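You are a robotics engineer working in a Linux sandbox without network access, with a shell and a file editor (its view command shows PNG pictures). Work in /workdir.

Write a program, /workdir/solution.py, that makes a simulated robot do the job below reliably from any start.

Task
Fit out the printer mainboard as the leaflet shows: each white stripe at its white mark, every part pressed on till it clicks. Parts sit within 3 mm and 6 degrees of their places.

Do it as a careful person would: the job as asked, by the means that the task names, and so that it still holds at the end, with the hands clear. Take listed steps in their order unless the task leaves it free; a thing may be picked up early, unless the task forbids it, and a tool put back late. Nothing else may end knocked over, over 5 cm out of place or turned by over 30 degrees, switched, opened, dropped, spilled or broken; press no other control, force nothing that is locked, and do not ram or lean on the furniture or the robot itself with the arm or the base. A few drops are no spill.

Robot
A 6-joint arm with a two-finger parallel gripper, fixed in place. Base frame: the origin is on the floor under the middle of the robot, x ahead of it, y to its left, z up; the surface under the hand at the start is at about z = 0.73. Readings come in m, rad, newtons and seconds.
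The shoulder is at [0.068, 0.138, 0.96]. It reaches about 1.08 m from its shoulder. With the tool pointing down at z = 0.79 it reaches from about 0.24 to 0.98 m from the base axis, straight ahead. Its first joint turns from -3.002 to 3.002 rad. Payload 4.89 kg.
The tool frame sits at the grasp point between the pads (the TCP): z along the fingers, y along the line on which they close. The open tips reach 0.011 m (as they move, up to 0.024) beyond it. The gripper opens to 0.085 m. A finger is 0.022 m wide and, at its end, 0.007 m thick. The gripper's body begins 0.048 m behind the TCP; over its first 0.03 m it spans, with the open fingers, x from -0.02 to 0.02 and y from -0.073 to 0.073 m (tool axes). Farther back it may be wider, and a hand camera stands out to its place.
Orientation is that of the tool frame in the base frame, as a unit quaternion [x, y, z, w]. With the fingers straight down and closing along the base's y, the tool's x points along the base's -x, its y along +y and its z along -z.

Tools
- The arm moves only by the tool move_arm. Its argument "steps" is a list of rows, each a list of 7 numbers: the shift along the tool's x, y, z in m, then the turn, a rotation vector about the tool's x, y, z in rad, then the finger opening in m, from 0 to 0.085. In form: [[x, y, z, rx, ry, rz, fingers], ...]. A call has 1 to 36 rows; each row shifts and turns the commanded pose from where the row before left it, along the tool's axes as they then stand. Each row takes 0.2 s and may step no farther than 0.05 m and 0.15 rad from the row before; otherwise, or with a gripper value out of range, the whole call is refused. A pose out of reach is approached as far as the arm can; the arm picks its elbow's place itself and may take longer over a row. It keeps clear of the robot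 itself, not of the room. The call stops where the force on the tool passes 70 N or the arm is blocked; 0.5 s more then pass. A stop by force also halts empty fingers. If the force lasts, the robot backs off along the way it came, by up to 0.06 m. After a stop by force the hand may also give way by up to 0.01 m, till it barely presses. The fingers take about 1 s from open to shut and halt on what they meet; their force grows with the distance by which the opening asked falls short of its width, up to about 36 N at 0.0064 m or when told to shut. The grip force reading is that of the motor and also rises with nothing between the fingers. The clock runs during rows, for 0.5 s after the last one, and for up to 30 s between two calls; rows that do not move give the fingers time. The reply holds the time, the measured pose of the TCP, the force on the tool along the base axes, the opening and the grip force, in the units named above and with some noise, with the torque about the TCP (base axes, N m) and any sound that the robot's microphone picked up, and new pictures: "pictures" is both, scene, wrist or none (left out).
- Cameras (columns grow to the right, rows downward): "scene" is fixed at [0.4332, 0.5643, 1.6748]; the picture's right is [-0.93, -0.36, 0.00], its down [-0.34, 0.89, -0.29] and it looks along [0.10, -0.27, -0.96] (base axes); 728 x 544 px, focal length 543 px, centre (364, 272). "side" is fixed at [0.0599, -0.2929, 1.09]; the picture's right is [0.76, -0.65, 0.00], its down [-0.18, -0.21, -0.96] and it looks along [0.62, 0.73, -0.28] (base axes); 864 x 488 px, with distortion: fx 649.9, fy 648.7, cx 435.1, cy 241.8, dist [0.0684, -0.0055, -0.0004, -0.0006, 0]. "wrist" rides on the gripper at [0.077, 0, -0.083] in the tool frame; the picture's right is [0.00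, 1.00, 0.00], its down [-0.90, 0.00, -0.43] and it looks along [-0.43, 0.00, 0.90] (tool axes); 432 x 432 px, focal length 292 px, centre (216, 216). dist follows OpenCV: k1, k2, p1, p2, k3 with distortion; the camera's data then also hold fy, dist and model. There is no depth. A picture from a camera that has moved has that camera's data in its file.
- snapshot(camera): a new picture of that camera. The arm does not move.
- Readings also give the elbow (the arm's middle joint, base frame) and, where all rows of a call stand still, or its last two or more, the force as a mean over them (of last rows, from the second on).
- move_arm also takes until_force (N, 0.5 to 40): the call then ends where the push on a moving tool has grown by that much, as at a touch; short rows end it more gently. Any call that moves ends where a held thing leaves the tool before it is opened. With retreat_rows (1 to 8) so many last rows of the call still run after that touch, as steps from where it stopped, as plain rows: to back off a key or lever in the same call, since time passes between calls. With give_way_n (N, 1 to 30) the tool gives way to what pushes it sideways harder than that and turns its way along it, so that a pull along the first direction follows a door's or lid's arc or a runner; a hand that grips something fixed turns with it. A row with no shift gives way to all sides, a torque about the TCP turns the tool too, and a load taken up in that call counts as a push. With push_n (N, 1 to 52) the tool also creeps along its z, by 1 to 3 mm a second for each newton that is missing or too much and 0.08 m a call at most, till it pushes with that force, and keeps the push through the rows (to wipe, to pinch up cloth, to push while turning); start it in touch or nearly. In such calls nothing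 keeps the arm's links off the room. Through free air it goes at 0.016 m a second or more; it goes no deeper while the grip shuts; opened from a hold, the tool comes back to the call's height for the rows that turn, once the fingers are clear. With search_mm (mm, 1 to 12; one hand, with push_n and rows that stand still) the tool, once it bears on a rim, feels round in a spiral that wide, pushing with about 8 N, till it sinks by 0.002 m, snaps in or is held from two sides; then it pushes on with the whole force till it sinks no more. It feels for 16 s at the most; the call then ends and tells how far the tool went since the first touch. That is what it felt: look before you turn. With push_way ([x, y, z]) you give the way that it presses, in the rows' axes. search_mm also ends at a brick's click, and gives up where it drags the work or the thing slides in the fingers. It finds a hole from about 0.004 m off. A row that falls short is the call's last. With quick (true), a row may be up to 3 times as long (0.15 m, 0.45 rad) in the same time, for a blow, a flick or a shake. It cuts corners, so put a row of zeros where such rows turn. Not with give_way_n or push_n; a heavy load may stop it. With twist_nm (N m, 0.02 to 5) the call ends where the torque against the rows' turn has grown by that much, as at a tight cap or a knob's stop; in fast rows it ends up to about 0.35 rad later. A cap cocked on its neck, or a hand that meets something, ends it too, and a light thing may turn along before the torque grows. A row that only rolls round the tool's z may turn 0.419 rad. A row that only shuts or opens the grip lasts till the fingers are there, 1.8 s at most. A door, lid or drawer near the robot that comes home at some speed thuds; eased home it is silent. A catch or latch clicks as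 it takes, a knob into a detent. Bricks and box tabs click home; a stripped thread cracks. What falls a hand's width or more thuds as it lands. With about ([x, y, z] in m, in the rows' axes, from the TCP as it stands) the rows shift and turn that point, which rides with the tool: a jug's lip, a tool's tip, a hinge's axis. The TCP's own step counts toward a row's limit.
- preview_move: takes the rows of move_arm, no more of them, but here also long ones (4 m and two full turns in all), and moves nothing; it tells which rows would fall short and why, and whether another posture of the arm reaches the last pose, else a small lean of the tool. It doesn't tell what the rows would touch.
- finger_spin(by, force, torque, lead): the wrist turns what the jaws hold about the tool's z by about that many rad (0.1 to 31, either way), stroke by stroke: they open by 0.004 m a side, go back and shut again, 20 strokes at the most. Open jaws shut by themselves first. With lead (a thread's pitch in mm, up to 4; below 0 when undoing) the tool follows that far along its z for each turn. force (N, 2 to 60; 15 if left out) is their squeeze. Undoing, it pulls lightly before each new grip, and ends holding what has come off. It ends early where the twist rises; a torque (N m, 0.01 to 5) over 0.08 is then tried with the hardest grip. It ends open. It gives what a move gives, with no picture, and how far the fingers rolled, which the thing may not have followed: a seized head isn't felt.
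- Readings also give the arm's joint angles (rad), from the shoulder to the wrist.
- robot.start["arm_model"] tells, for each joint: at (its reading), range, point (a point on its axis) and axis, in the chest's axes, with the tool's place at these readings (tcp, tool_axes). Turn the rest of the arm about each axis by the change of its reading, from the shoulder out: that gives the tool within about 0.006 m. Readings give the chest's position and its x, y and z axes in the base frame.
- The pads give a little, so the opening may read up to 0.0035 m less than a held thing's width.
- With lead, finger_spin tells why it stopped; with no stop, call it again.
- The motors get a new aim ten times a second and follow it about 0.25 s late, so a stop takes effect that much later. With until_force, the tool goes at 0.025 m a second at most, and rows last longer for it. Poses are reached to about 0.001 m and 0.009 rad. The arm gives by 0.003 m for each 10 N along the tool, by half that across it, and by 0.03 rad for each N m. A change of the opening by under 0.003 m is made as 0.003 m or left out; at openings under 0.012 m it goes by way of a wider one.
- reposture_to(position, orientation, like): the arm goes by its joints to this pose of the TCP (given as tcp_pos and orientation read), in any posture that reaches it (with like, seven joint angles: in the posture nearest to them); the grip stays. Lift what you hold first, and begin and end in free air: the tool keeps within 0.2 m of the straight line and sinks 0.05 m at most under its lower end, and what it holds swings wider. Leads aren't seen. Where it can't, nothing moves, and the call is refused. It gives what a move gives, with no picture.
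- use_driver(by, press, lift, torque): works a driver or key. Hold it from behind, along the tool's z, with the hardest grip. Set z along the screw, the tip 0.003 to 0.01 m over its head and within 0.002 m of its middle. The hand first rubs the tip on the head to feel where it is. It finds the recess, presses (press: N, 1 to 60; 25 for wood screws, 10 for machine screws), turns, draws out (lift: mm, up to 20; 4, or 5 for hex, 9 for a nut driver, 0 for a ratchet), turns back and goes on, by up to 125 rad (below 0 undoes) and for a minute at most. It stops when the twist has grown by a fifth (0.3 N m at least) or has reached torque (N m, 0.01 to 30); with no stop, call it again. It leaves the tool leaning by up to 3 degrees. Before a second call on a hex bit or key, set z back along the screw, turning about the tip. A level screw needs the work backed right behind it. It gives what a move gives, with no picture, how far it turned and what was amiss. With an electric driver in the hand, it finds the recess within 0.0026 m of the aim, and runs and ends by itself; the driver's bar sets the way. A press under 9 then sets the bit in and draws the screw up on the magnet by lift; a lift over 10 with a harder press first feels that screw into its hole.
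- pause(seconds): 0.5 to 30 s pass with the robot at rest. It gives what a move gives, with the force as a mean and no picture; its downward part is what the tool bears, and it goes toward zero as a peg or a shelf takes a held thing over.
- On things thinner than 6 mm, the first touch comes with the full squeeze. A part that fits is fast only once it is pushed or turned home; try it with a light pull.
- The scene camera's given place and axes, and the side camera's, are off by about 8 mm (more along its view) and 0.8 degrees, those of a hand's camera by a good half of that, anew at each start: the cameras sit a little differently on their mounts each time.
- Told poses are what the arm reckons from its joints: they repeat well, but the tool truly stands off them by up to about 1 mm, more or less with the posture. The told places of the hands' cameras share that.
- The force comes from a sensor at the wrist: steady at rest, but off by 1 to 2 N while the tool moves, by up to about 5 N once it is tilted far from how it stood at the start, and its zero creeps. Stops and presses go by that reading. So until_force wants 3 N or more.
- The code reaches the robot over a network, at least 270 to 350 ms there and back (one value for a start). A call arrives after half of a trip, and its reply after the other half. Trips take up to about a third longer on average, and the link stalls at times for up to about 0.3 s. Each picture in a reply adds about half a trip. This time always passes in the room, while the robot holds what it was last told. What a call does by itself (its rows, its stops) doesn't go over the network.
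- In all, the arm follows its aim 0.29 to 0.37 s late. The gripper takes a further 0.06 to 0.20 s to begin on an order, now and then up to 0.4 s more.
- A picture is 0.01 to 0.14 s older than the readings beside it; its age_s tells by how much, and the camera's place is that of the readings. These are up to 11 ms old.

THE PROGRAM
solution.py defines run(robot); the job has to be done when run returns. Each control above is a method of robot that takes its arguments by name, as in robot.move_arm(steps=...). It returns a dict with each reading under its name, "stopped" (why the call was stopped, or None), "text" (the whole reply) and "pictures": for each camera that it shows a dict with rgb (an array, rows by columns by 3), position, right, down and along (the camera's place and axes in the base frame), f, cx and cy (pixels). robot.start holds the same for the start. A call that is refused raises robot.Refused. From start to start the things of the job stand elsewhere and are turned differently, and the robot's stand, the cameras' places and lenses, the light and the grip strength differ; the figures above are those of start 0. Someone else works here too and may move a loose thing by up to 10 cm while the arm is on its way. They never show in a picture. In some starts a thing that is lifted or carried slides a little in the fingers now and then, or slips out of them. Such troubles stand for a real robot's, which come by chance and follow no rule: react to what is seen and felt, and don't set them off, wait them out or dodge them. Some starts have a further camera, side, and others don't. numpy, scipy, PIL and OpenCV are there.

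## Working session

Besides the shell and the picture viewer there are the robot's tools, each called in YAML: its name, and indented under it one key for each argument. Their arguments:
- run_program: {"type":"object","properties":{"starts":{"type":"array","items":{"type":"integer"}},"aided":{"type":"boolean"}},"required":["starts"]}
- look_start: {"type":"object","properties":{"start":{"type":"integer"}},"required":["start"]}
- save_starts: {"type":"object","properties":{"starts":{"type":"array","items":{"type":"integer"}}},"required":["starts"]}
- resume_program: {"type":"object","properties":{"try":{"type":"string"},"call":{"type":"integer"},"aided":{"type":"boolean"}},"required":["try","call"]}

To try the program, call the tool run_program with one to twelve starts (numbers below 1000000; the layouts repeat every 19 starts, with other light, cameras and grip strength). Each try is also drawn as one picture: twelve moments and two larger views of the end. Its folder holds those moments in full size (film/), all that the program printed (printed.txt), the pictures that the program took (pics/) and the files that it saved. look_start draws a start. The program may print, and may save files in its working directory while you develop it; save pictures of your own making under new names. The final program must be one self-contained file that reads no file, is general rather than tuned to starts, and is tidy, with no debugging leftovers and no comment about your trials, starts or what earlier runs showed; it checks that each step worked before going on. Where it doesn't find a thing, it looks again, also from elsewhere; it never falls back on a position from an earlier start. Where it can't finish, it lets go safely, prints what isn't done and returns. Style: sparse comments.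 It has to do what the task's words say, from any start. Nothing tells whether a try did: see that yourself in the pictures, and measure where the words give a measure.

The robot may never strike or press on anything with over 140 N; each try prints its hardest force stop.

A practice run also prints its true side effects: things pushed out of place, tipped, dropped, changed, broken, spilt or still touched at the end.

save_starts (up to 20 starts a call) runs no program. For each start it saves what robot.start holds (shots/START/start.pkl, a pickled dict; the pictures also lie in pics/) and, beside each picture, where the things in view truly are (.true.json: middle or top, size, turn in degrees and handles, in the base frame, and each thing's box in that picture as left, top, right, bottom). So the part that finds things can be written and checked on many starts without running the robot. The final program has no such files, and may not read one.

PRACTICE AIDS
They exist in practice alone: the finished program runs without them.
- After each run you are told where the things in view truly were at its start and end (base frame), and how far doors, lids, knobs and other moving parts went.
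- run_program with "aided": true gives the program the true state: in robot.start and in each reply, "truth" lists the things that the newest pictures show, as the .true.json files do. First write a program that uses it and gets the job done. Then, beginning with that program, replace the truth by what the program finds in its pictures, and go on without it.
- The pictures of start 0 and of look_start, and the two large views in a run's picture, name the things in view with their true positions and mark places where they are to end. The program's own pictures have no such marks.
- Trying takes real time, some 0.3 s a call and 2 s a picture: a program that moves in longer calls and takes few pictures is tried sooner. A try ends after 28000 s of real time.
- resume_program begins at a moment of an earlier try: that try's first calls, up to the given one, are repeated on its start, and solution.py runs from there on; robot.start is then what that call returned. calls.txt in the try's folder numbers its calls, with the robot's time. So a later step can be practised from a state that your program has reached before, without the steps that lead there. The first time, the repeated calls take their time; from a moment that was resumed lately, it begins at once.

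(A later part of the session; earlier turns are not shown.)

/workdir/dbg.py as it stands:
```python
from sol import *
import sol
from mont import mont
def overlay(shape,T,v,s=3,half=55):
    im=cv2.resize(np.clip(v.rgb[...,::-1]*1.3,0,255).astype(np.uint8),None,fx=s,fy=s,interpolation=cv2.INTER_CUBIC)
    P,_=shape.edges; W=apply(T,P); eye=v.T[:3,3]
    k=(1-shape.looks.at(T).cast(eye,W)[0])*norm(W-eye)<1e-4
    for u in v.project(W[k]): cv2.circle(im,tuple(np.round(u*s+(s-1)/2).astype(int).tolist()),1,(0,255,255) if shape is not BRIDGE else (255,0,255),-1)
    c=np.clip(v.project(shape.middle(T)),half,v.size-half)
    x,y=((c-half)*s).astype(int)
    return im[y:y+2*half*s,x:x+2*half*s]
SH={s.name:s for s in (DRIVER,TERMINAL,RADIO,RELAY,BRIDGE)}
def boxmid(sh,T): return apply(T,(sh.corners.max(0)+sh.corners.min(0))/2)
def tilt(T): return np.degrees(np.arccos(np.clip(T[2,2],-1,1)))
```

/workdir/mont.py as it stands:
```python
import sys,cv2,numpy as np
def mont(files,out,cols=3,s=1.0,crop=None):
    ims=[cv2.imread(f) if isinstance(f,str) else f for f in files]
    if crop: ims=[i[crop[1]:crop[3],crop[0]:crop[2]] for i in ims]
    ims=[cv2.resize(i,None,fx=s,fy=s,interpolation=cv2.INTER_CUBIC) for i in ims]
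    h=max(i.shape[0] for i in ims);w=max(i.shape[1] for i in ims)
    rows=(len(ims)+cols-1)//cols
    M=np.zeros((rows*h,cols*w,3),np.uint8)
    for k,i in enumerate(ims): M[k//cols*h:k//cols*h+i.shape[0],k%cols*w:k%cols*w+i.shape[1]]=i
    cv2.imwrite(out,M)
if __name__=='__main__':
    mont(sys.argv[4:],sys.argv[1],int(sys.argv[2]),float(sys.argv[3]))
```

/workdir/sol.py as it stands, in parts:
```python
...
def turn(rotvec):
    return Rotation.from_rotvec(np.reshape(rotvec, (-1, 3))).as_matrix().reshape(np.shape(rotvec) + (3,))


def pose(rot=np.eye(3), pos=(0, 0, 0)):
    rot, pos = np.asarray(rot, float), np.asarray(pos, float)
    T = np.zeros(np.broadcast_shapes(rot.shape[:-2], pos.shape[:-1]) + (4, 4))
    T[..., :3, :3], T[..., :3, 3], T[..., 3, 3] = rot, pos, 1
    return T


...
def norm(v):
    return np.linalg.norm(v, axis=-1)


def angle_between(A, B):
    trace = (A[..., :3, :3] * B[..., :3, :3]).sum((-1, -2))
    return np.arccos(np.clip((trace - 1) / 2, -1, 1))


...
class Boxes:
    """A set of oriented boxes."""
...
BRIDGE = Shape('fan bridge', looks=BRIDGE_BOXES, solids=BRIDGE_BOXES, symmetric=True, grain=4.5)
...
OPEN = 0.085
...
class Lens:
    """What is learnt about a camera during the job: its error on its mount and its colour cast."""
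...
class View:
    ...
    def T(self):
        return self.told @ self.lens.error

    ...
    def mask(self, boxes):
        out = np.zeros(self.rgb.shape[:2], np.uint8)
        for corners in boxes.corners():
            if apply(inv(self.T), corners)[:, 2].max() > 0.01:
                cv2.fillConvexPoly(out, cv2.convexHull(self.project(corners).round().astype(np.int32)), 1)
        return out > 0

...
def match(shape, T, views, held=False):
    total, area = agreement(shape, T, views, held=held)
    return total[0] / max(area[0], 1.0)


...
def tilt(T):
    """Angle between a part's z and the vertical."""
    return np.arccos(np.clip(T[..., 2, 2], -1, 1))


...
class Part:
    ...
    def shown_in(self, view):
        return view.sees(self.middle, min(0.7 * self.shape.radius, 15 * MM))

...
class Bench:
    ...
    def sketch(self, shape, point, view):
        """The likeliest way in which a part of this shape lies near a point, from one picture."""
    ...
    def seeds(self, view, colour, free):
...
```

```bash
cd /workdir; grep -v "descend: left -\?0\.\|stopped in row [0-9]*: touch F" runs/006_start0/printed.txt | cut -c1-230 | sed 's/  */ /g' | head -120
```

```text
 32s #8 set_up: board [614.1 279.3 747.2] off [ 1.1 -0.7 0.2] lens [-1.5 -2.1 5.5]
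 53s #14 survey: fan[730 279] bed[729 419] rad[554 16] ste[712 466] ter[588 493] ste[707 536] ste[543 582] ste[616 550]
 65s #17 examine: stepper driver [711 467 747] err [0.4 0.3 0.5] t90/90 yaw -148/38.0
 65s #17 plan_turning: w23 play12 m2.23 lean 0->0 tip [-5.2 0. 4.8] to t90
 91s #29 take: width -0.2
 [30] stopped in row 4: the held thing left the tool; the commanded pose is now the measured one F[0.3, 0.0, 0.0]
the arm stopped on its way: stopped in row 4: the held thing left the tool; the commanded pose is now the measured one
 94s #31 release: at [-189. 66.4 61.4]
 105s #34 examine: stepper driver [707 535 747] err [-0. 0.7 0.5] t90/90 yaw -18/-78.0
 105s #34 plan_turning: w13 play12 m1.50 lean 45->45 tip [ 5.5 3. 14.3] to t0
 133s #46 take: width 0.1
 143s #51 look_in_hand: moved [ 0.6 -0.1 0. ] 0.4deg err [-1.3 1.1 0.4] t0/3 yaw 149/150.0
 149s #53 descend: left 3.1
 154s #56 release: at [-170.9 45.1 -7.8]
 161s #58 examine: stepper driver [661 447 747] err [0.4 0.5 0.3] t0/0 yaw 149/149.0
 161s #58 plan_fitting: w13 play12 m2.66 lean 0->0 tip [ 0. 3. 11.]
 186s #68 take: width 0.5
 195s #73 look_in_hand: moved [ 0.6 -0.4 -0. ] 0.8deg err [-0.1 -0. 0.4] t1/1 yaw -90/-90.0
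 207s #79 descend: left 2.8
 [80] heard: snap F[-7.6, -5.3, 31.3]
 210s #80 follow: height [-51.7 27.5 -1.7] F [-7.6, -5.3, 31.3]
 216s #84 release: at [-51.7 27.5 -1.7]
the stepper driver is not where it was seen
 242s #91 examine: stepper driver [615 549 747] err [-0.4 0.5 0.5] t90/90 yaw 97/96.0
 242s #91 plan_turning: w23 play12 m2.23 lean 0->0 tip [-5.2 0. 4.8] to t90
 272s #103 take: width -0.2
 280s #108 look_in_hand: moved [ 1. -0.2 -0.5] 1.3deg err [-1. 0.1 1. ] t91/90 yaw 179/79.0
 286s #110 descend: left 3.5
 291s #113 release: at [-229.2 128.5 1.1]
 298s #115 examine: stepper driver [735 508 747] err [-0.4 -0.3 0.5] t90/90 yaw -177/179.0
 298s #115 plan_turning: w13 play12 m1.55 lean 45->45 tip [ 2.3 3. 17.4] to t0
 323s #127 take: width 0.1
 332s #130 look_in_hand: moved [ 1. -0.1 0.3] 1.2deg err [-1.2 0.5 -0.3] t1/2 yaw 150/150.0
 339s #132 descend: left 3.4
 344s #135 release: at [-210.4 101.1 -7.6]
 351s #137 examine: stepper driver [715 487 747] err [-0.6 0. 0.3] t0/0 yaw 149/149.0
 351s #137 plan_fitting: w13 play12 m2.66 lean 0->0 tip [ 0. 3. 11.]
 379s #149 take: width 0.5
 388s #154 look_in_hand: moved [ 0.4 -0.1 0.3] 0.6deg err [ 0. 0.4 -0.9] t0/1 yaw -90/-90.0
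 399s #160 descend: left 5.6
 [161] heard: snap F[-7.9, -3.0, 30.9]
 402s #161 follow: height [-17.6 28.2 -1.8] F [-7.9, -3.0, 30.9]
 408s #165 release: at [-17.6 28.3 -1.9]
 419s #168 examine: stepper driver [659 505 747] err [-0.2 0.2 -0. ] t99/100 yaw 72/69.0
 419s #168 plan_turning: w23 play12 m2.20 lean 4->5 tip [4.4 0. 5.2] to t90
 447s #180 take: width -0.2
 455s #185 look_in_hand: moved [-0.2 -0.2 0.5] 0.2deg err [ 0.1 0.4 -0.2] t90/91 yaw 170/117.0
 462s #187 descend: left 2.5
 466s #190 release: at [-213. 36.5 0. ]
 473s #192 examine: stepper driver [658 489 747] err [ 0.2 -0.1 0.5] t90/90 yaw 141/150.0
 473s #192 plan_turning: w13 play12 m1.55 lean 45->45 tip [-3.3 3. 16.3] to t0
the stepper driver is no longer where it was
 506s #204 examine: stepper driver [659 488 747] err [ 0.3 -0.2 0.5] t90/90 yaw 54/150.0
 506s #204 plan_turning: w13 play12 m1.55 lean 45->45 tip [-3.3 3. 16.3] to t0
the stepper driver is no longer where it was
 534s #215 examine: stepper driver [658 488 747] err [ 0.3 -0.4 0.5] t90/90 yaw 87/150.0
 534s #215 plan_turning: w13 play12 m1.55 lean 45->45 tip [-3.3 3. 16.3] to t0
the stepper driver is no longer where it was
 560s #225 examine: stepper driver [659 488 747] err [ 0.6 -0.2 0.5] t90/90 yaw 153/150.0
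 560s #225 plan_turning: w13 play12 m1.55 lean 45->45 tip [-3.3 3. 16.3] to t0
the stepper driver is no longer where it was
 587s #235 examine: stepper driver [659 488 747] err [ 0.4 -0.4 0.5] t90/90 yaw 118/150.0
 587s #235 plan_turning: w13 play12 m1.55 lean 45->45 tip [-3.3 3. 16.3] to t0
the stepper driver is no longer where it was
 616s #245 examine: stepper driver [658 488 747] err [ 0.2 -0.4 0.5] t90/90 yaw 101/150.0
 616s #245 plan_turning: w13 play12 m1.55 lean 45->45 tip [-3.3 3. 16.3] to t0
the stepper driver is no longer where it was
 647s #256 examine: stepper driver [659 488 747] err [ 0.5 -0.4 0.5] t90/90 yaw 101/150.0
 647s #256 plan_turning: w13 play12 m1.55 lean 45->45 tip [-3.3 3. 16.3] to t0
the stepper driver is no longer where it was
 679s #268 examine: stepper driver [658 488 747] err [ 0.2 -0.3 0.5] t90/90 yaw 137/150.0
 679s #268 plan_turning: w13 play12 m1.55 lean 45->45 tip [-3.3 3. 16.3] to t0
the stepper driver is no longer where it was
 708s #280 examine: stepper driver [659 488 747] err [ 0.4 -0.3 0.5] t90/90 yaw 131/150.0
 708s #280 plan_turning: w13 play12 m1.55 lean 45->45 tip [-3.3 3. 16.3] to t0
the stepper driver is no longer where it was
 736s #290 examine: terminal block [587 494 748] err [0.1 0.3 0.5] t0/0 yaw 71/71.0
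 736s #290 plan_fitting: w34 play12 m2.68 lean 0->0 tip [ 0. 0. 11.3]
 765s #302 take: width -0.2
 [303] stopped in row 7: the held thing left the tool; the commanded pose is now the measured one F[-0.3, 0.3, -0.2]
the arm stopped on its way: stopped in row 7: the held thing left the tool; the commanded pose is now the measured one
 769s #304 release: at [-167.9 -29.3 48.7]
 790s #310 survey: bed[728 419] ste[659 488] fan[729 278] rad[554 16] ter[587 462] ste[544 584]
 802s #313 examine: terminal block [586 463 748] err [0.5 0.4 0.5] t0/0 yaw 39/39.0
 802s #313 plan_fitting: w34 play12 m2.68 lean 0->0 tip [ 0. 0. 11.3]
 823s #323 take: width -0.2
 829s #326 look_in_hand: moved [ 0.4 -0.2 0.5] 1.8deg err [-0.1 -0.4 1. ] t2/0 yaw -90/-90.0
 840s #332 descend: left 6.6
 [333] heard: snap F[-7.8, -3.6, 30.1]
 843s #333 follow: height [-55.2 -30.2 -4. ] F [-7.8, -3.6, 30.1]
 849s #337 release: at [-55.2 -30.2 -4.1]
 860s #340 examine: radio module [553 17 745] err [ 0.1 -0.1 0.3] t0/0 yaw -94/-94.0
 860s #340 plan_fitting: w26 play12 m2.68 lean 0->0 tip [ 0. -0. 5.8]
 884s #352 take: width -0.2
 891s #357 look_in_hand: moved [-0.4 -0.2 0.6] 0.7deg err [-0.2 0.2 -0.4] t1/0 yaw -91/-91.0
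 898s #361 descend: left 8.3
 [362] heard: snap F[-8.7, -2.1, 32.2]
 901s #362 follow: height [ 54.9 -25. -0.7] F [-8.7, -2.1, 32.2]
 908s #366 release: at [ 54.9 -25.1 -0.4]
 919s #369 examine: bed relay [729 419 750] err [0.3 0.2 0.5] t0/0 yaw 103/-77.0
 919s #369 plan_fitting: w26 play12 m2.68 lean 0->0 tip [-0. 0. 17.3]
 942s #379 take: width -0.2
 950s #383 look_in_hand: moved [-0. -0.3 0.2] 0.7deg err [0.6 0.2 0. ] t0/0 yaw -90/90.0
 962s #389 descend: left 6.9
 [390] heard: snap F[-8.7, -3.1, 30.2]
 965s #390 follow: height [ -0.7 -26.5 -1.9] F [-8.7, -3.1, 30.2]
 971s #394 release: at [ -0.7 -26.5 -1.7]
 983s #397 examine: fan bridge [730 279 765] err [0.6 0. 0.5] t0/0 yaw 90/-90.0
 983s #397 plan_fitting: w40 play12 m2.68 lean 0->0 tip [ 0. 0. 35.3]
1006s #407 take: width -0.1
1009s #410 look_in_hand: moved [-0.1 -0.1 0.9] 0.6deg err [-0.2 -0.3 0.6] t1/0 yaw 90/-90.0
1020s #416 descend: left 2.8
 [417] heard: snap F[-5.2, -0.5, 30.4]
1024s #417 follow: height [-0.6 28.2 -1.5] F [-5.2, -0.5, 30.4]
1029s #421 release: at [-0.5 28.2 -1.5]
step [-52.1 27.8 10. ] -90.0 0; step [-208.2 46.1 0. ] 150.0 90; step [-18.1 27.9 10. ] -90.0 0; step [-302.7 -74.3 -6. ] 100.0 90; term [-55.9 -31.2 10. ] -90.0 0; bed [ -0.9 -27. 12. ] 90.0 0; radi [ 54.1 -24.8 
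 
```

```bash
cd /workdir && for s in 3 16; do echo == $s; grep -v "descend: left\|stopped in row [0-9]*: touch F\|take:\|release:\|look_in\|follow" runs/006_start$s/printed.txt | cut -c1-170 | sed 's/  */ /g' | head -36; done
```

```text
== 3
 33s #8 set_up: board [562.5 180.2 746.6] off [-0.5 0.2 -0.4] lens [ 1.3 -1.9 -1.7]
 54s #14 survey: fan[677 179] bed[668 28] rad[488 33] ste[470 255] ste[659 344] ste[564 477] ter[509 339] ste[697 403]
 65s #17 examine: stepper driver [468 256 747] err [0.4 0.7 0.5] t90/90 yaw -15/-4.0
 65s #17 plan_turning: w13 play12 m1.50 lean 45->45 tip [ 5.5 3. 14.3] to t0
the stepper driver is no longer where it was
 93s #27 examine: stepper driver [468 256 747] err [0.2 0.6 0.5] t90/90 yaw -157/-4.0
 93s #27 plan_turning: w13 play12 m1.50 lean 45->45 tip [ 5.5 3. 14.3] to t0
the stepper driver is no longer where it was
 123s #39 examine: stepper driver [468 256 747] err [0.2 0.8 0.5] t90/90 yaw -48/-4.0
 123s #39 plan_turning: w13 play12 m1.50 lean 45->45 tip [ 5.5 3. 14.3] to t0
the stepper driver is no longer where it was
 154s #51 examine: stepper driver [468 256 747] err [0.4 0.7 0.5] t90/90 yaw -157/-4.0
 154s #51 plan_turning: w13 play12 m1.50 lean 45->45 tip [ 5.5 3. 14.3] to t0
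the stepper driver is no longer where it was
 185s #63 examine: stepper driver [468 256 747] err [0.3 0.6 0.5] t90/90 yaw -104/-4.0
 185s #63 plan_turning: w13 play12 m1.50 lean 45->45 tip [ 5.5 3. 14.3] to t0
the stepper driver is no longer where it was
 215s #75 examine: stepper driver [468 256 747] err [0.5 0.9 0.5] t90/90 yaw -179/-4.0
 215s #75 plan_turning: w13 play12 m1.50 lean 45->45 tip [ 5.5 3. 14.3] to t0
the stepper driver is no longer where it was
 244s #86 examine: stepper driver [468 256 747] err [0.4 0.8 0.5] t90/90 yaw -42/-4.0
 244s #86 plan_turning: w13 play12 m1.50 lean 45->45 tip [ 5.5 3. 14.3] to t0
the stepper driver is no longer where it was
 273s #97 examine: stepper driver [468 256 747] err [0.2 0.8 0.5] t90/90 yaw -29/-4.0
 273s #97 plan_turning: w13 play12 m1.50 lean 45->45 tip [ 5.5 3. 14.3] to t0
the stepper driver is no longer where it was
 300s #107 examine: stepper driver [468 256 747] err [0.5 0.8 0.5] t90/90 yaw -53/-4.0
 300s #107 plan_turning: w13 play12 m1.50 lean 45->45 tip [ 5.5 3. 14.3] to t0
the stepper driver is no longer where it was
 327s #117 examine: stepper driver [468 256 747] err [0.4 0.8 0.5] t90/90 yaw 91/-4.0
 327s #117 plan_turning: w13 play12 m1.50 lean 45->45 tip [ 5.5 3. 14.3] to t0
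the stepper driver is no longer where it was
 354s #127 examine: stepper driver [468 256 747] err [0.3 0.8 0.5] t90/90 yaw -27/-4.0
 354s #127 plan_turning: w13 play12 m1.50 lean 45->45 tip [ 5.5 3. 14.3] to t0
the stepper driver is no longer where it was
 383s #138 examine: stepper driver [468 256 747] err [0.3 0.8 0.5] t90/90 yaw -76/-4.0
== 16
 31s #8 set_up: board [613.8 279.4 746.3] off [ 0.8 -0.6 -0.7] lens [ 3.8 -1.3 -5.6]
 52s #14 survey: rad[797 299] bed[647 142] ter[569 582] ste[533 409] ste[540 118] ste[525 577] ste[761 143] rad[550 5]
 63s #17 examine: stepper driver [533 409 746] err [ 0. -0.2 0.5] t90/90 yaw -24/-20.0
 63s #17 plan_turning: w13 play12 m1.39 lean 45->45 tip [ 8.7 3. 11.1] to t0
 120s #41 examine: stepper driver [563 449 746] err [0.4 0. 0.3] t0/0 yaw 0/0.0
 120s #41 plan_fitting: w13 play12 m2.66 lean 0->0 tip [ 0. 3. 11.]
 [65] heard: snap F[-9.1, -3.1, 33.8]
 184s #72 examine: stepper driver [541 117 746] err [ 0.2 -0.8 0.5] t90/90 yaw 1/-4.0
 184s #72 plan_turning: w13 play12 m1.55 lean 45->45 tip [ 2.3 3. 17.4] to t0
the stepper driver is no longer where it was
 212s #84 examine: stepper driver [541 117 746] err [ 0.3 -0.6 0.5] t90/90 yaw 2/-4.0
 212s #84 plan_turning: w13 play12 m1.55 lean 45->45 tip [ 2.3 3. 17.4] to t0
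the stepper driver is no longer where it was
 239s #94 examine: stepper driver [541 118 746] err [ 0.1 -0.5 0.5] t90/90 yaw -9/-4.0
 239s #94 plan_turning: w13 play12 m1.55 lean 45->45 tip [ 2.3 3. 17.4] to t0
the stepper driver is no longer where it was
 264s #104 examine: stepper driver [541 117 746] err [ 0.2 -0.8 0.5] t90/90 yaw -15/-4.0
 264s #104 plan_turning: w13 play12 m1.55 lean 45->45 tip [ 2.3 3. 17.4] to t0
the stepper driver is no longer where it was
 293s #116 examine: stepper driver [542 117 746] err [ 0.4 -0.7 0.5] t90/90 yaw -6/-4.0
 293s #116 plan_turning: w13 play12 m1.55 lean 45->45 tip [ 2.3 3. 17.4] to t0
the stepper driver is no longer where it was
 321s #128 examine: stepper driver [541 117 746] err [ 0.2 -0.6 0.5] t90/90 yaw -0/-4.0
 321s #128 plan_turning: w13 play12 m1.55 lean 45->45 tip [ 2.3 3. 17.4] to t0
the stepper driver is no longer where it was
 351s #140 examine: stepper driver [541 117 746] err [ 0.1 -0.6 0.5] t90/90 yaw -3/-4.0
 351s #140 plan_turning: w13 play12 m1.55 lean 45->45 tip [ 2.3 3. 17.4] to t0
the stepper driver is no longer where it was
 380s #152 examine: stepper driver [541 117 746] err [ 0.1 -0.6 0.5] t90/90 yaw -7/-4.0
 380s #152 plan_turning: w13 play12 m1.55 lean 45->45 tip [ 2.3 3. 17.4] to t0
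the stepper driver is no longer where it was
 407s #163 examine: stepper driver [541 117 746] err [ 0.2 -0.6 0.5] t90/90 yaw -1/-4.0
 407s #163 plan_turning: w13 play12 m1.55 lean 45->45 tip [ 2.3 3. 17.4] to t0
the stepper driver is no longer where it was
 437s #175 examine: stepper driver [541 118 746] err [ 0.1 -0.5 0.5] t90/90 yaw 14/-4.0
 437s #175 plan_turning: w13 play12 m1.55 lean 45->45 tip [ 2.3 3. 17.4] to t0
```

```bash
cd /workdir && cat > lg.py <<'E'
import pickle
from dbg import *
np.set_printoptions(precision=1,suppress=True,linewidth=220)
def load(run):
    LOG,err,cast,board,lf,lh=pickle.load(open(f'runs/{run}/log.pkl','rb'))
    lens=Lens(); lens.error=err; lens.cast=cast; bench=Bench(board); bench.leaflet=Boxes(lf,lh)
    views={}; w=OPEN
    for k,(n,kw,r) in enumerate(LOG,1):
        w=r.get('gripper_width',w)
        if 'wrist' in r.get('pictures',{}): views[k]=View(r['pictures']['wrist'],lens,w)
    return LOG,views,bench
def rd(r): return pose(Rotation.from_quat(r['orientation']).as_matrix(),r['tcp_pos'])
def calls(LOG,a,b):
    for k in range(a,b+1):
        n,kw,r=LOG[k-1]
        if n!='move_arm': print(k,n); continue
        prev=[x for _,_,x in LOG[:k-1] if 'tcp_pos' in x][-1]; T=rd(prev); T0=T
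        for row in kw['steps']: T=T@pose(turn(np.array(row[3:6])),row[:3])
        A=rd(r); print(k,len(kw['steps']),'rows asked',(T[:3,3]-T0[:3,3])*1e3,round(angle_between(T,T0)*1e3),'miss',(A[:3,3]-T[:3,3])*1e3,Rotation.from_matrix(A[:3,:3]@T[:3,:3].T).as_rotvec()*1e3,{a:b for a,b in kw.items() if a not in('steps','pictures')},'t',r['time_s'],'w',r['gripper_width'],'F',r['force'],'STOP' if r['stopped'] else '')
def bgr(v): return np.clip(v.rgb[...,::-1],0,255).astype(np.uint8)
E
python3 - <<'E'
from lg import *
LOG,V,b=load('006_start0'); calls(LOG,59,84)
ims=[bgr(V[k]) for k in sorted(V) if k in range(36,52) or k in range(193,202)]
print([k for k in sorted(V) if k in range(36,52) or k in range(193,202)])
LOG,V,b=load('006_start3'); ims+=[bgr(V[k]) for k in sorted(V) if 18<=k<=24]
LOG,V,b=load('006_start16'); ims+=[bgr(V[k]) for k in sorted(V) if 73<=k<=81]
LOG,V,b=load('006_start0'); ims+=[bgr(V[k]) for k in sorted(V) if 64<=k<=82]
mont(ims,'v/a.png',4,1)
E
```

```text
59 26 rows asked [-0.5 -6.9 26.4] 2856 miss [-0.2 -0.1 -0.1] [1.6 0.7 4.5] {} t 170.2 w 0.0243 F [0.5, 0.4, -0.2] 
60 11 rows asked [  0.3   0.1 -43.9] 6 miss [ 0.8  0.1 -0.2] [-0.   0.  -1.8] {'until_force': 6} t 173.3 w 0.0243 F [-0.3, -0.2, 0.7] 
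61 1 rows asked [-0.8 -0.1  0.2] 2 miss [-0.2 -0.1 -0.1] [ 1.  -1.7 -1.8] {'until_force': 6} t 174.6 w 0.0243 F [-0.2, -0.1, 0.2] 
62 3 rows asked [0.2 0.1 0.1] 3 miss [-0.2 -0.1 -0.2] [ 1.  -1.7 -1.8] {} t 176.3 w 0.0243 F [-0.4, -0.1, 0.4] 
63 snapshot
64 6 rows asked [  0.3   0.6 -22.2] 10 miss [-0.5 -0.1 -0.1] [-1.6  2.9  1.2] {'until_force': 6} t 179.2 w 0.0243 F [-0.1, -0.5, 1.1] 
65 4 rows asked [ 0.1 -0.2 -3.5] 2 miss [-0.  0. -0.] [1.8 1.  1.7] {'until_force': 4} t 180.9 w 0.0243 F [-0.2, -0.2, 1.1] 
66 1 rows asked [0. 0. 0.] 0 miss [0.  0.1 0.4] [-1.7 -1.  -0. ] {} t 182.6 w 0.0133 F [-0.3, -0.4, 1.3] 
67 4 rows asked [ 0. -0. 15.] 0 miss [ 0.4  0.1 -0.9] [1.7 1.  0. ] {} t 184.4 w 0.0133 F [-0.1, -0.2, -0.2] 
68 2 rows asked [ 0.  -0.  32.2] 0 miss [-0.   0.1  0.7] [-1.7 -1.  -0. ] {} t 185.9 w 0.0133 F [0.1, -0.2, -0.4] 
69 16 rows asked [ -15.9 -116.5   30.6] 2117 miss [ 0.  -0.4 -0.4] [-2.2 -5.   2.7] {} t 190.4 w 0.0133 F [-0.4, 0.5, 0.4] 
70 4 rows asked [ -0.    0.4 -29.6] 6 miss [ 0.3  0.4 -0.8] [ 7.8 -1.   0.7] {} t 192.2 w 0.0133 F [-0.1, 0.1, 0.5] 
71 3 rows asked [-0.3 -0.4  0.8] 8 miss [-0.9  0.5  0.7] [-6.2  7.   0.7] {} t 193.8 w 0.0133 F [-0.4, -0.3, 0.4] 
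72 3 rows asked [ 0.9 -0.5 -0.7] 9 miss [ 0.5 -0.4 -0.2] [7.8 1.  0.7] {} t 195.4 w 0.0133 F [-0.2, 0.2, -0.3] 
73 snapshot
74 8 rows asked [  0.4   1.3 -30.1] 12 miss [ 0.8  0.3 -0.2] [ 0.6 -0.8 -0.1] {'until_force': 6} t 198.8 w 0.0133 F [0.5, -0.3, 0.6] 
75 3 rows asked [-0.9 -0.5 -0.6] 4 miss [-0.6  0.1  0.3] [-4.2 -6.3  0.9] {} t 200.5 w 0.0133 F [0.4, -0.5, 0.8] 
76 3 rows asked [ 0.6 -0.1 -0.3] 8 miss [ 0.  -1.2 -0.7] [-0.2  5.7  0.9] {} t 202.1 w 0.0133 F [-0.1, 0.1, 0.6] 
77 3 rows asked [-0.   1.2  0.7] 6 miss [0.4 0.3 0.3] [ 3.7 -2.3 -7.1] {} t 203.6 w 0.0133 F [-0.3, -0.1, 0.3] 
78 snapshot
79 11 rows asked [ -0.4  -0.  -10.7] 9 miss [0.2 0.1 3.2] [ 0.6 -1.5 -1. ] {'until_force': 4} t 207.2 w 0.0133 F [0.4, 0.0, 1.5] STOP
80 11 rows asked [0. 0. 0.] 0 miss [ 0.4  0.1 -3.4] [-4. -4.  0.] {'push_n': 32} t 210.4 w 0.0129 F [-7.6, -5.3, 31.3] 
81 snapshot
82 1 rows asked [0. 0. 0.] 0 miss [-0.1  0.   0. ] [ 0. -2.  2.] {} t 213.1 w 0.0201 F [-0.3, -0.5, 0.9] 
83 3 rows asked [-0.  0. 15.] 0 miss [ -0.2  -0.  -14. ] [-4.  8.  0.] {} t 214.7 w 0.0201 F [-0.2, 0.0, -0.4] 
84 2 rows asked [-0.   0.2 26.3] 0 miss [ 0.  -0.3 -0.1] [0. 0. 0.] {} t 216.1 w 0.0201 F [-0.3, 0.0, -0.2] 
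[41, 51, 199]
```

View /workdir/v/a.png

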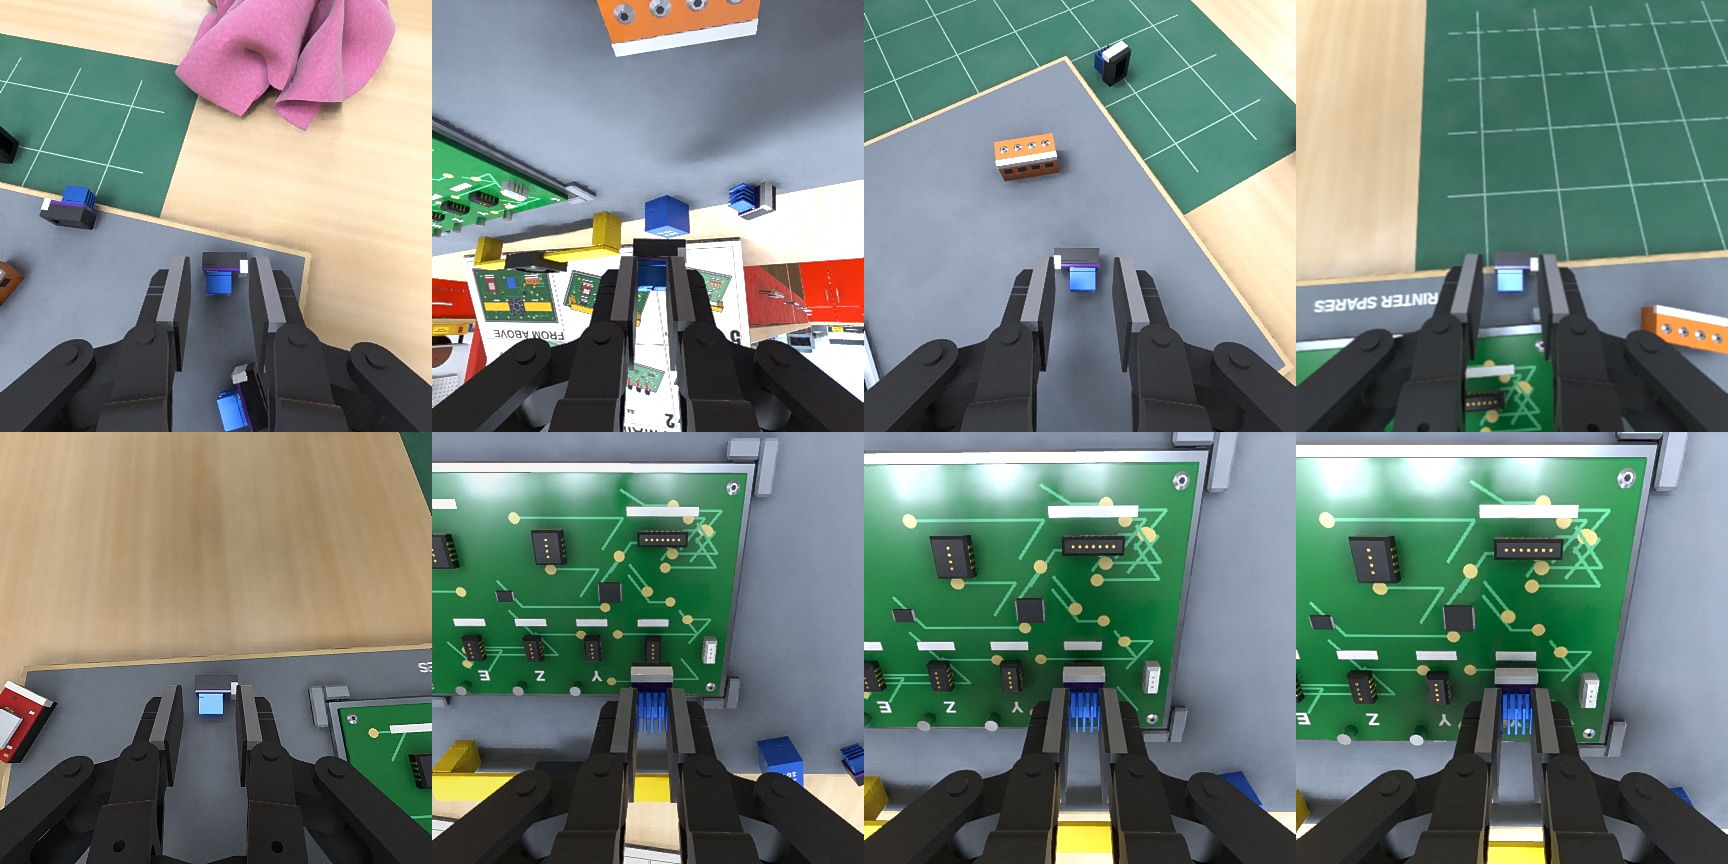

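```bash
cd /workdir && python3 - <<'E'
from lg import *
np.set_printoptions(precision=2,suppress=True,linewidth=220)
S={}
for run in ('006_start0','006_start1','006_start3','006_start16'):
    LOG,V,b=load(run); prev=None; pm=None
    for k,(n,kw,r) in enumerate(LOG,1):
        if n!='move_arm': continue
        if prev is not None:
            T=rd(prev); T0=T
            for row in kw['steps']: T=T@pose(turn(np.array(row[3:6])),row[:3])
            A=rd(r); m=np.r_[(A[:3,3]-T[:3,3])*1e3,Rotation.from_matrix(A[:3,:3]@T[:3,:3].T).as_rotvec()*1e3]
            d=norm(T[:3,3]-T0[:3,3]); held=r['finger_force']>10 and r['gripper_width']>0.005
            ok=not r['stopped'] and not prev['stopped'] and 'push_n' not in kw and norm(m[:3])<5
            key=('held' if held else 'free','until' if 'until_force' in kw else 'hold' if not any(kw['steps'][-1][:6]) else 'plain','tiny' if d<0.002 else 'short' if d<0.05 and angle_between(T,T0)<0.05 else 'long',run if held and d<0.002 and 'until_force' not in kw else '')
            if ok and pm is not None and np.any(np.array(kw['steps'])[:,:6]): S.setdefault(key,[]).append(np.r_[m,pm])
            pm=m if ok else None
        prev=r
for k in sorted(S):
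    A=np.array(S[k]); c=[(A[:,i]@A[:,6+i])/(A[:,6+i]@A[:,6+i]) for i in range(6)]
    print(k,len(A),'rms',np.sqrt((A[:,:6]**2).mean(0)),'slope on previous',np.array(c))
LOG,V,b=load('006_start1'); ks=[k for k,(n,kw,r) in enumerate(LOG,1) if 'push_n' in kw]; calls(LOG,ks[1]-11,ks[1]+5)
print(LOG[ks[1]-1][2]['text'])
E
grep -c . runs/006_start1/printed.txt;  grep "follow\|left [1-9]\|^the" runs/006_start1/printed.txt | cut -c1-90 | tr '\n' ';' | sed 's/  */ /g'
```

```text
('free', 'hold', 'long', '') 303 rms [0.55 0.43 0.47 3.16 3.44 3.5 ] slope on previous [-0.18 -0.28 -0.3  -0.38 -0.38 -0.49]
('free', 'hold', 'short', '') 1 rms [0.61 0.61 0.6  3.49 1.96 6.12] slope on previous [-1.82e+00 -1.64e+01  1.27e+01 -2.01e+15  1.62e+14  1.45e+13]
('free', 'hold', 'tiny', '') 206 rms [0.37 0.42 0.43 3.52 3.45 3.58] slope on previous [-0.35 -0.42 -0.53 -0.33 -0.34 -0.34]
('free', 'plain', 'long', '') 85 rms [0.41 0.44 0.42 3.57 3.29 3.72] slope on previous [-0.5  -0.52  0.07 -0.44 -0.35 -0.62]
('free', 'plain', 'short', '') 103 rms [0.34 0.26 0.37 0.69 0.95 0.8 ] slope on previous [-0.34 -0.26 -0.45 -0.04 -0.07 -0.02]
('free', 'until', 'short', '') 167 rms [0.41 0.39 0.42 3.44 3.59 3.46] slope on previous [-0.24 -0.11 -0.36 -0.37 -0.49 -0.26]
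('free', 'until', 'tiny', '') 85 rms [0.37 0.33 0.39 3.92 3.71 3.2 ] slope on previous [-0.1  -0.04 -0.12 -0.53 -0.36 -0.29]
('held', 'hold', 'short', '') 40 rms [0.41 0.34 0.44 3.12 3.2  3.22] slope on previous [-0.24 -0.24 -0.08 -0.41 -0.29 -0.04]
('held', 'hold', 'tiny', '006_start0') 29 rms [0.4  0.44 0.4  4.02 3.54 3.6 ] slope on previous [-0.44 -0.44 -0.52 -0.28 -0.45 -0.43]
('held', 'hold', 'tiny', '006_start1') 37 rms [0.35 0.44 0.39 3.55 3.3  3.82] slope on previous [-0.01 -0.26 -0.32 -0.44 -0.43 -0.21]
('held', 'hold', 'tiny', '006_start16') 27 rms [0.34 0.32 0.44 4.18 2.58 4.28] slope on previous [-0.39 -0.14 -0.55 -0.2  -0.33 -0.51]
('held', 'hold', 'tiny', '006_start3') 16 rms [0.33 0.35 0.48 3.49 3.77 3.87] slope on previous [ 0.13 -0.14 -0.68 -0.52 -0.66 -0.49]
('held', 'plain', 'long', '') 38 rms [0.59 0.41 0.56 3.2  3.35 3.62] slope on previous [-0.55 -0.25 -0.55  0.71 -0.13  0.06]
('held', 'plain', 'short', '') 82 rms [0.25 0.3  0.44 0.94 1.43 0.71] slope on previous [-0.09 -0.56 -0.51 -0.17 -0.27 -0.04]
('held', 'until', 'long', '') 1 rms [0.18 0.39 0.63 5.34 2.13 0.03] slope on previous [ 0.46 -1.89 -9.99 -1.42 -0.83  0.26]
('held', 'until', 'short', '') 37 rms [0.43 0.43 0.48 3.77 3.88 3.25] slope on previous [-0.53 -0.74 -0.78 -0.26 -0.4  -0.23]
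122 5 rows asked [ 0.51  0.11 -4.52] 8 miss [0.69 0.29 0.12] [-7.2   0.42  6.34] {'until_force': 4} t 301.1 w 0.0252 F [0.1, -0.5, 0.7] 
123 1 rows asked [0. 0. 0.] 0 miss [0. 0. 0.] [0. 0. 0.] {} t 302.9 w 0.0128 F [-0.1, -0.3, 0.7] 
124 4 rows asked [-0.04  0.02 15.  ] 0 miss [ 0.04 -0.12 -0.4 ] [ 0. -0. -0.] {} t 304.7 w 0.0128 F [0.3, -0.2, -0.4] 
125 2 rows asked [-0.09  0.05 32.43] 0 miss [ 0.19 -0.05  0.27] [ 0. -0. -0.] {} t 306.1 w 0.0128 F [-0.2, -0.4, -0.4] 
126 8 rows asked [ -15.28 -194.18   30.69] 1064 miss [-0.92  0.18 -0.39] [ 1.13 -2.49 -2.29] {} t 308.8 w 0.0128 F [0.4, -0.3, 0.4] 
127 4 rows asked [  0.92  -0.18 -29.61] 4 miss [-0.02 -0.02 -0.39] [-0.87 -0.5  -0.29] {} t 310.6 w 0.0128 F [-0.1, -0.3, 0.1] 
128 snapshot
129 8 rows asked [ -0.57   0.45 -29.74] 12 miss [-0.13  0.15  0.54] [ 4.05  4.33 -0.44] {'until_force': 6} t 313.9 w 0.0128 F [0.0, -0.1, 0.7] 
130 3 rows asked [ 0.41 -0.38 -1.39] 7 miss [ 0.29 -0.32  0.09] [-2.92  0.56 -0.63] {} t 315.5 w 0.0128 F [0.1, -0.2, 0.5] 
131 snapshot
132 10 rows asked [-0.38  0.48 -9.9 ] 6 miss [-0.02  0.22  2.2 ] [-1.79 -4.84 -0.75] {'until_force': 4} t 318.9 w 0.0128 F [0.6, 0.0, 1.1] STOP
133 11 rows asked [0. 0. 0.] 0 miss [ 0.2 -0.2 -1.7] [-1.98 -6.01 -0.01] {'push_n': 32} t 322.1 w 0.0128 F [-6.4, -4.1, 30.5] 
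134 snapshot
135 1 rows asked [0. 0. 0.] 0 miss [0.1 0.  0.1] [ 0.01 -2.    0.  ] {} t 324.9 w 0.02 F [0.8, 0.1, 0.5] 
136 4 rows asked [-0.    0.06 15.  ] 0 miss [  0.8    0.44 -13.7 ] [ 3.96 14.01  0.01] {} t 326.7 w 0.02 F [0.2, -0.5, -0.4] 
137 2 rows asked [-0.    0.   24.63] 0 miss [-0.6  -0.1  -0.63] [-0. -0.  0.] {} t 328.1 w 0.02 F [0.1, -0.3, -0.5] 
138 7 rows asked [-101.79   93.98  128.04] 322 miss [-0.61  0.52 -0.04] [-1.65 -2.3  -2.59] {} t 330.5 w 0.0851 F [0.4, -0.2, -0.2] 
time_s: 322.1
tcp_pos: [0.6428, 0.2476, 0.7821]
orientation: [-0.003, 1.0, -0.002, 0.009]
force: [-6.4, -4.1, 30.5]
mean force: [-5.72, -3.21, 26.91]
moment: [-0.08, 0.28, 0.02]
gripper_width: 0.0128
finger_force: 30.9
joint angles: [0.192, 0.618, 0.0, 1.765, 2.398, 1.578, 0.187]
elbow: [0.301, 0.054, 1.3058]
joints allow a turn about the tool's z of: [2.793, -3.142]
chest position: [-0.0007, -0.0002, 0.9598]
chest axes: [[1.0, 0.0, 0.0008], [0.0, 1.0, 0.0003], [-0.0008, -0.0003, 1.0]]
heard: snap
132
 107s #36 descend: left 3.0; 161s #60 descend: left 3.0; 214s #86 descend: left 2.6; 218s #87 follow: height [-51.4 27.3 0.1] F [-5.4, -0.7, 31.6]; 272s #109 descend: left 2.9; 319s #132 descend: left 2.4; 322s #133 follow: height [-17.2 27.4 -0.3] F [-6.4, -4.1, 30.5]; 379s #159 descend: left 3.2; 430s #181 descend: left 3.5; 487s #209 descend: left 5.4; 490s #210 follow: height [16.4 28.3 -0.5] F [-8.5, -0.7, 33.1]; 548s #236 descend: left 4.2; 601s #263 descend: left 2.0; 604s #264 follow: height [50.1 28. -0.3] F [-8.2, -0.8, 31.6]; 661s #292 descend: left 2.9; 664s #293 follow: height [-55.7 -30.9 0. ] F [-6.6, -1.2, 32.1]; 723s #320 descend: left 8.7; 726s #321 follow: height [ 54.3 -25.1 -0.4] F [-7.3, -0.9, 30.1]; 785s #351 descend: left 6.8; 788s #352 follow: height [ -0.6 -27.1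 -0.3] F [-4.9, -0.3, 32.5]; 847s #380 descend: left 2.6; 850s #381 follow: height [-0.6 28.1 -0.6] F [-9.8, -1.8, 33.1];
```

```bash
cd /workdir && python3 - <<'E'
from lg import *
np.set_printoptions(precision=3)
LOG,V,b=load('006_start16'); ims=[]
for k in range(9,15):
    v=V[k]; free=~v.hidden&~v.mask(b.leaflet); best=None
    for p in b.seeds(v,'yellow',free):
        q=b.sketch(BRIDGE,p,v)
        if best is None or q.evidence>best.evidence: best=q
    if best: print(k,best.middle,round(tilt(best.T)),round(best.evidence*1e6),match(BRIDGE,best.T,[v]).round(2),best.shown_in(v))
    ims.append(bgr(v))
mont(ims,'v/a.png',3,0.9)
E
```

```text
9 [0.783 0.299 0.748] 68 451 0.31 False
10 [0.783 0.296 0.748] 69 812 0.26 True
11 [0.845 0.363 0.744] 173 -192 -0.22 False
12 [0.711 0.364 0.757] 72 249 0.35 False
13 [0.78  0.297 0.748] 70 599 0.17 True
```

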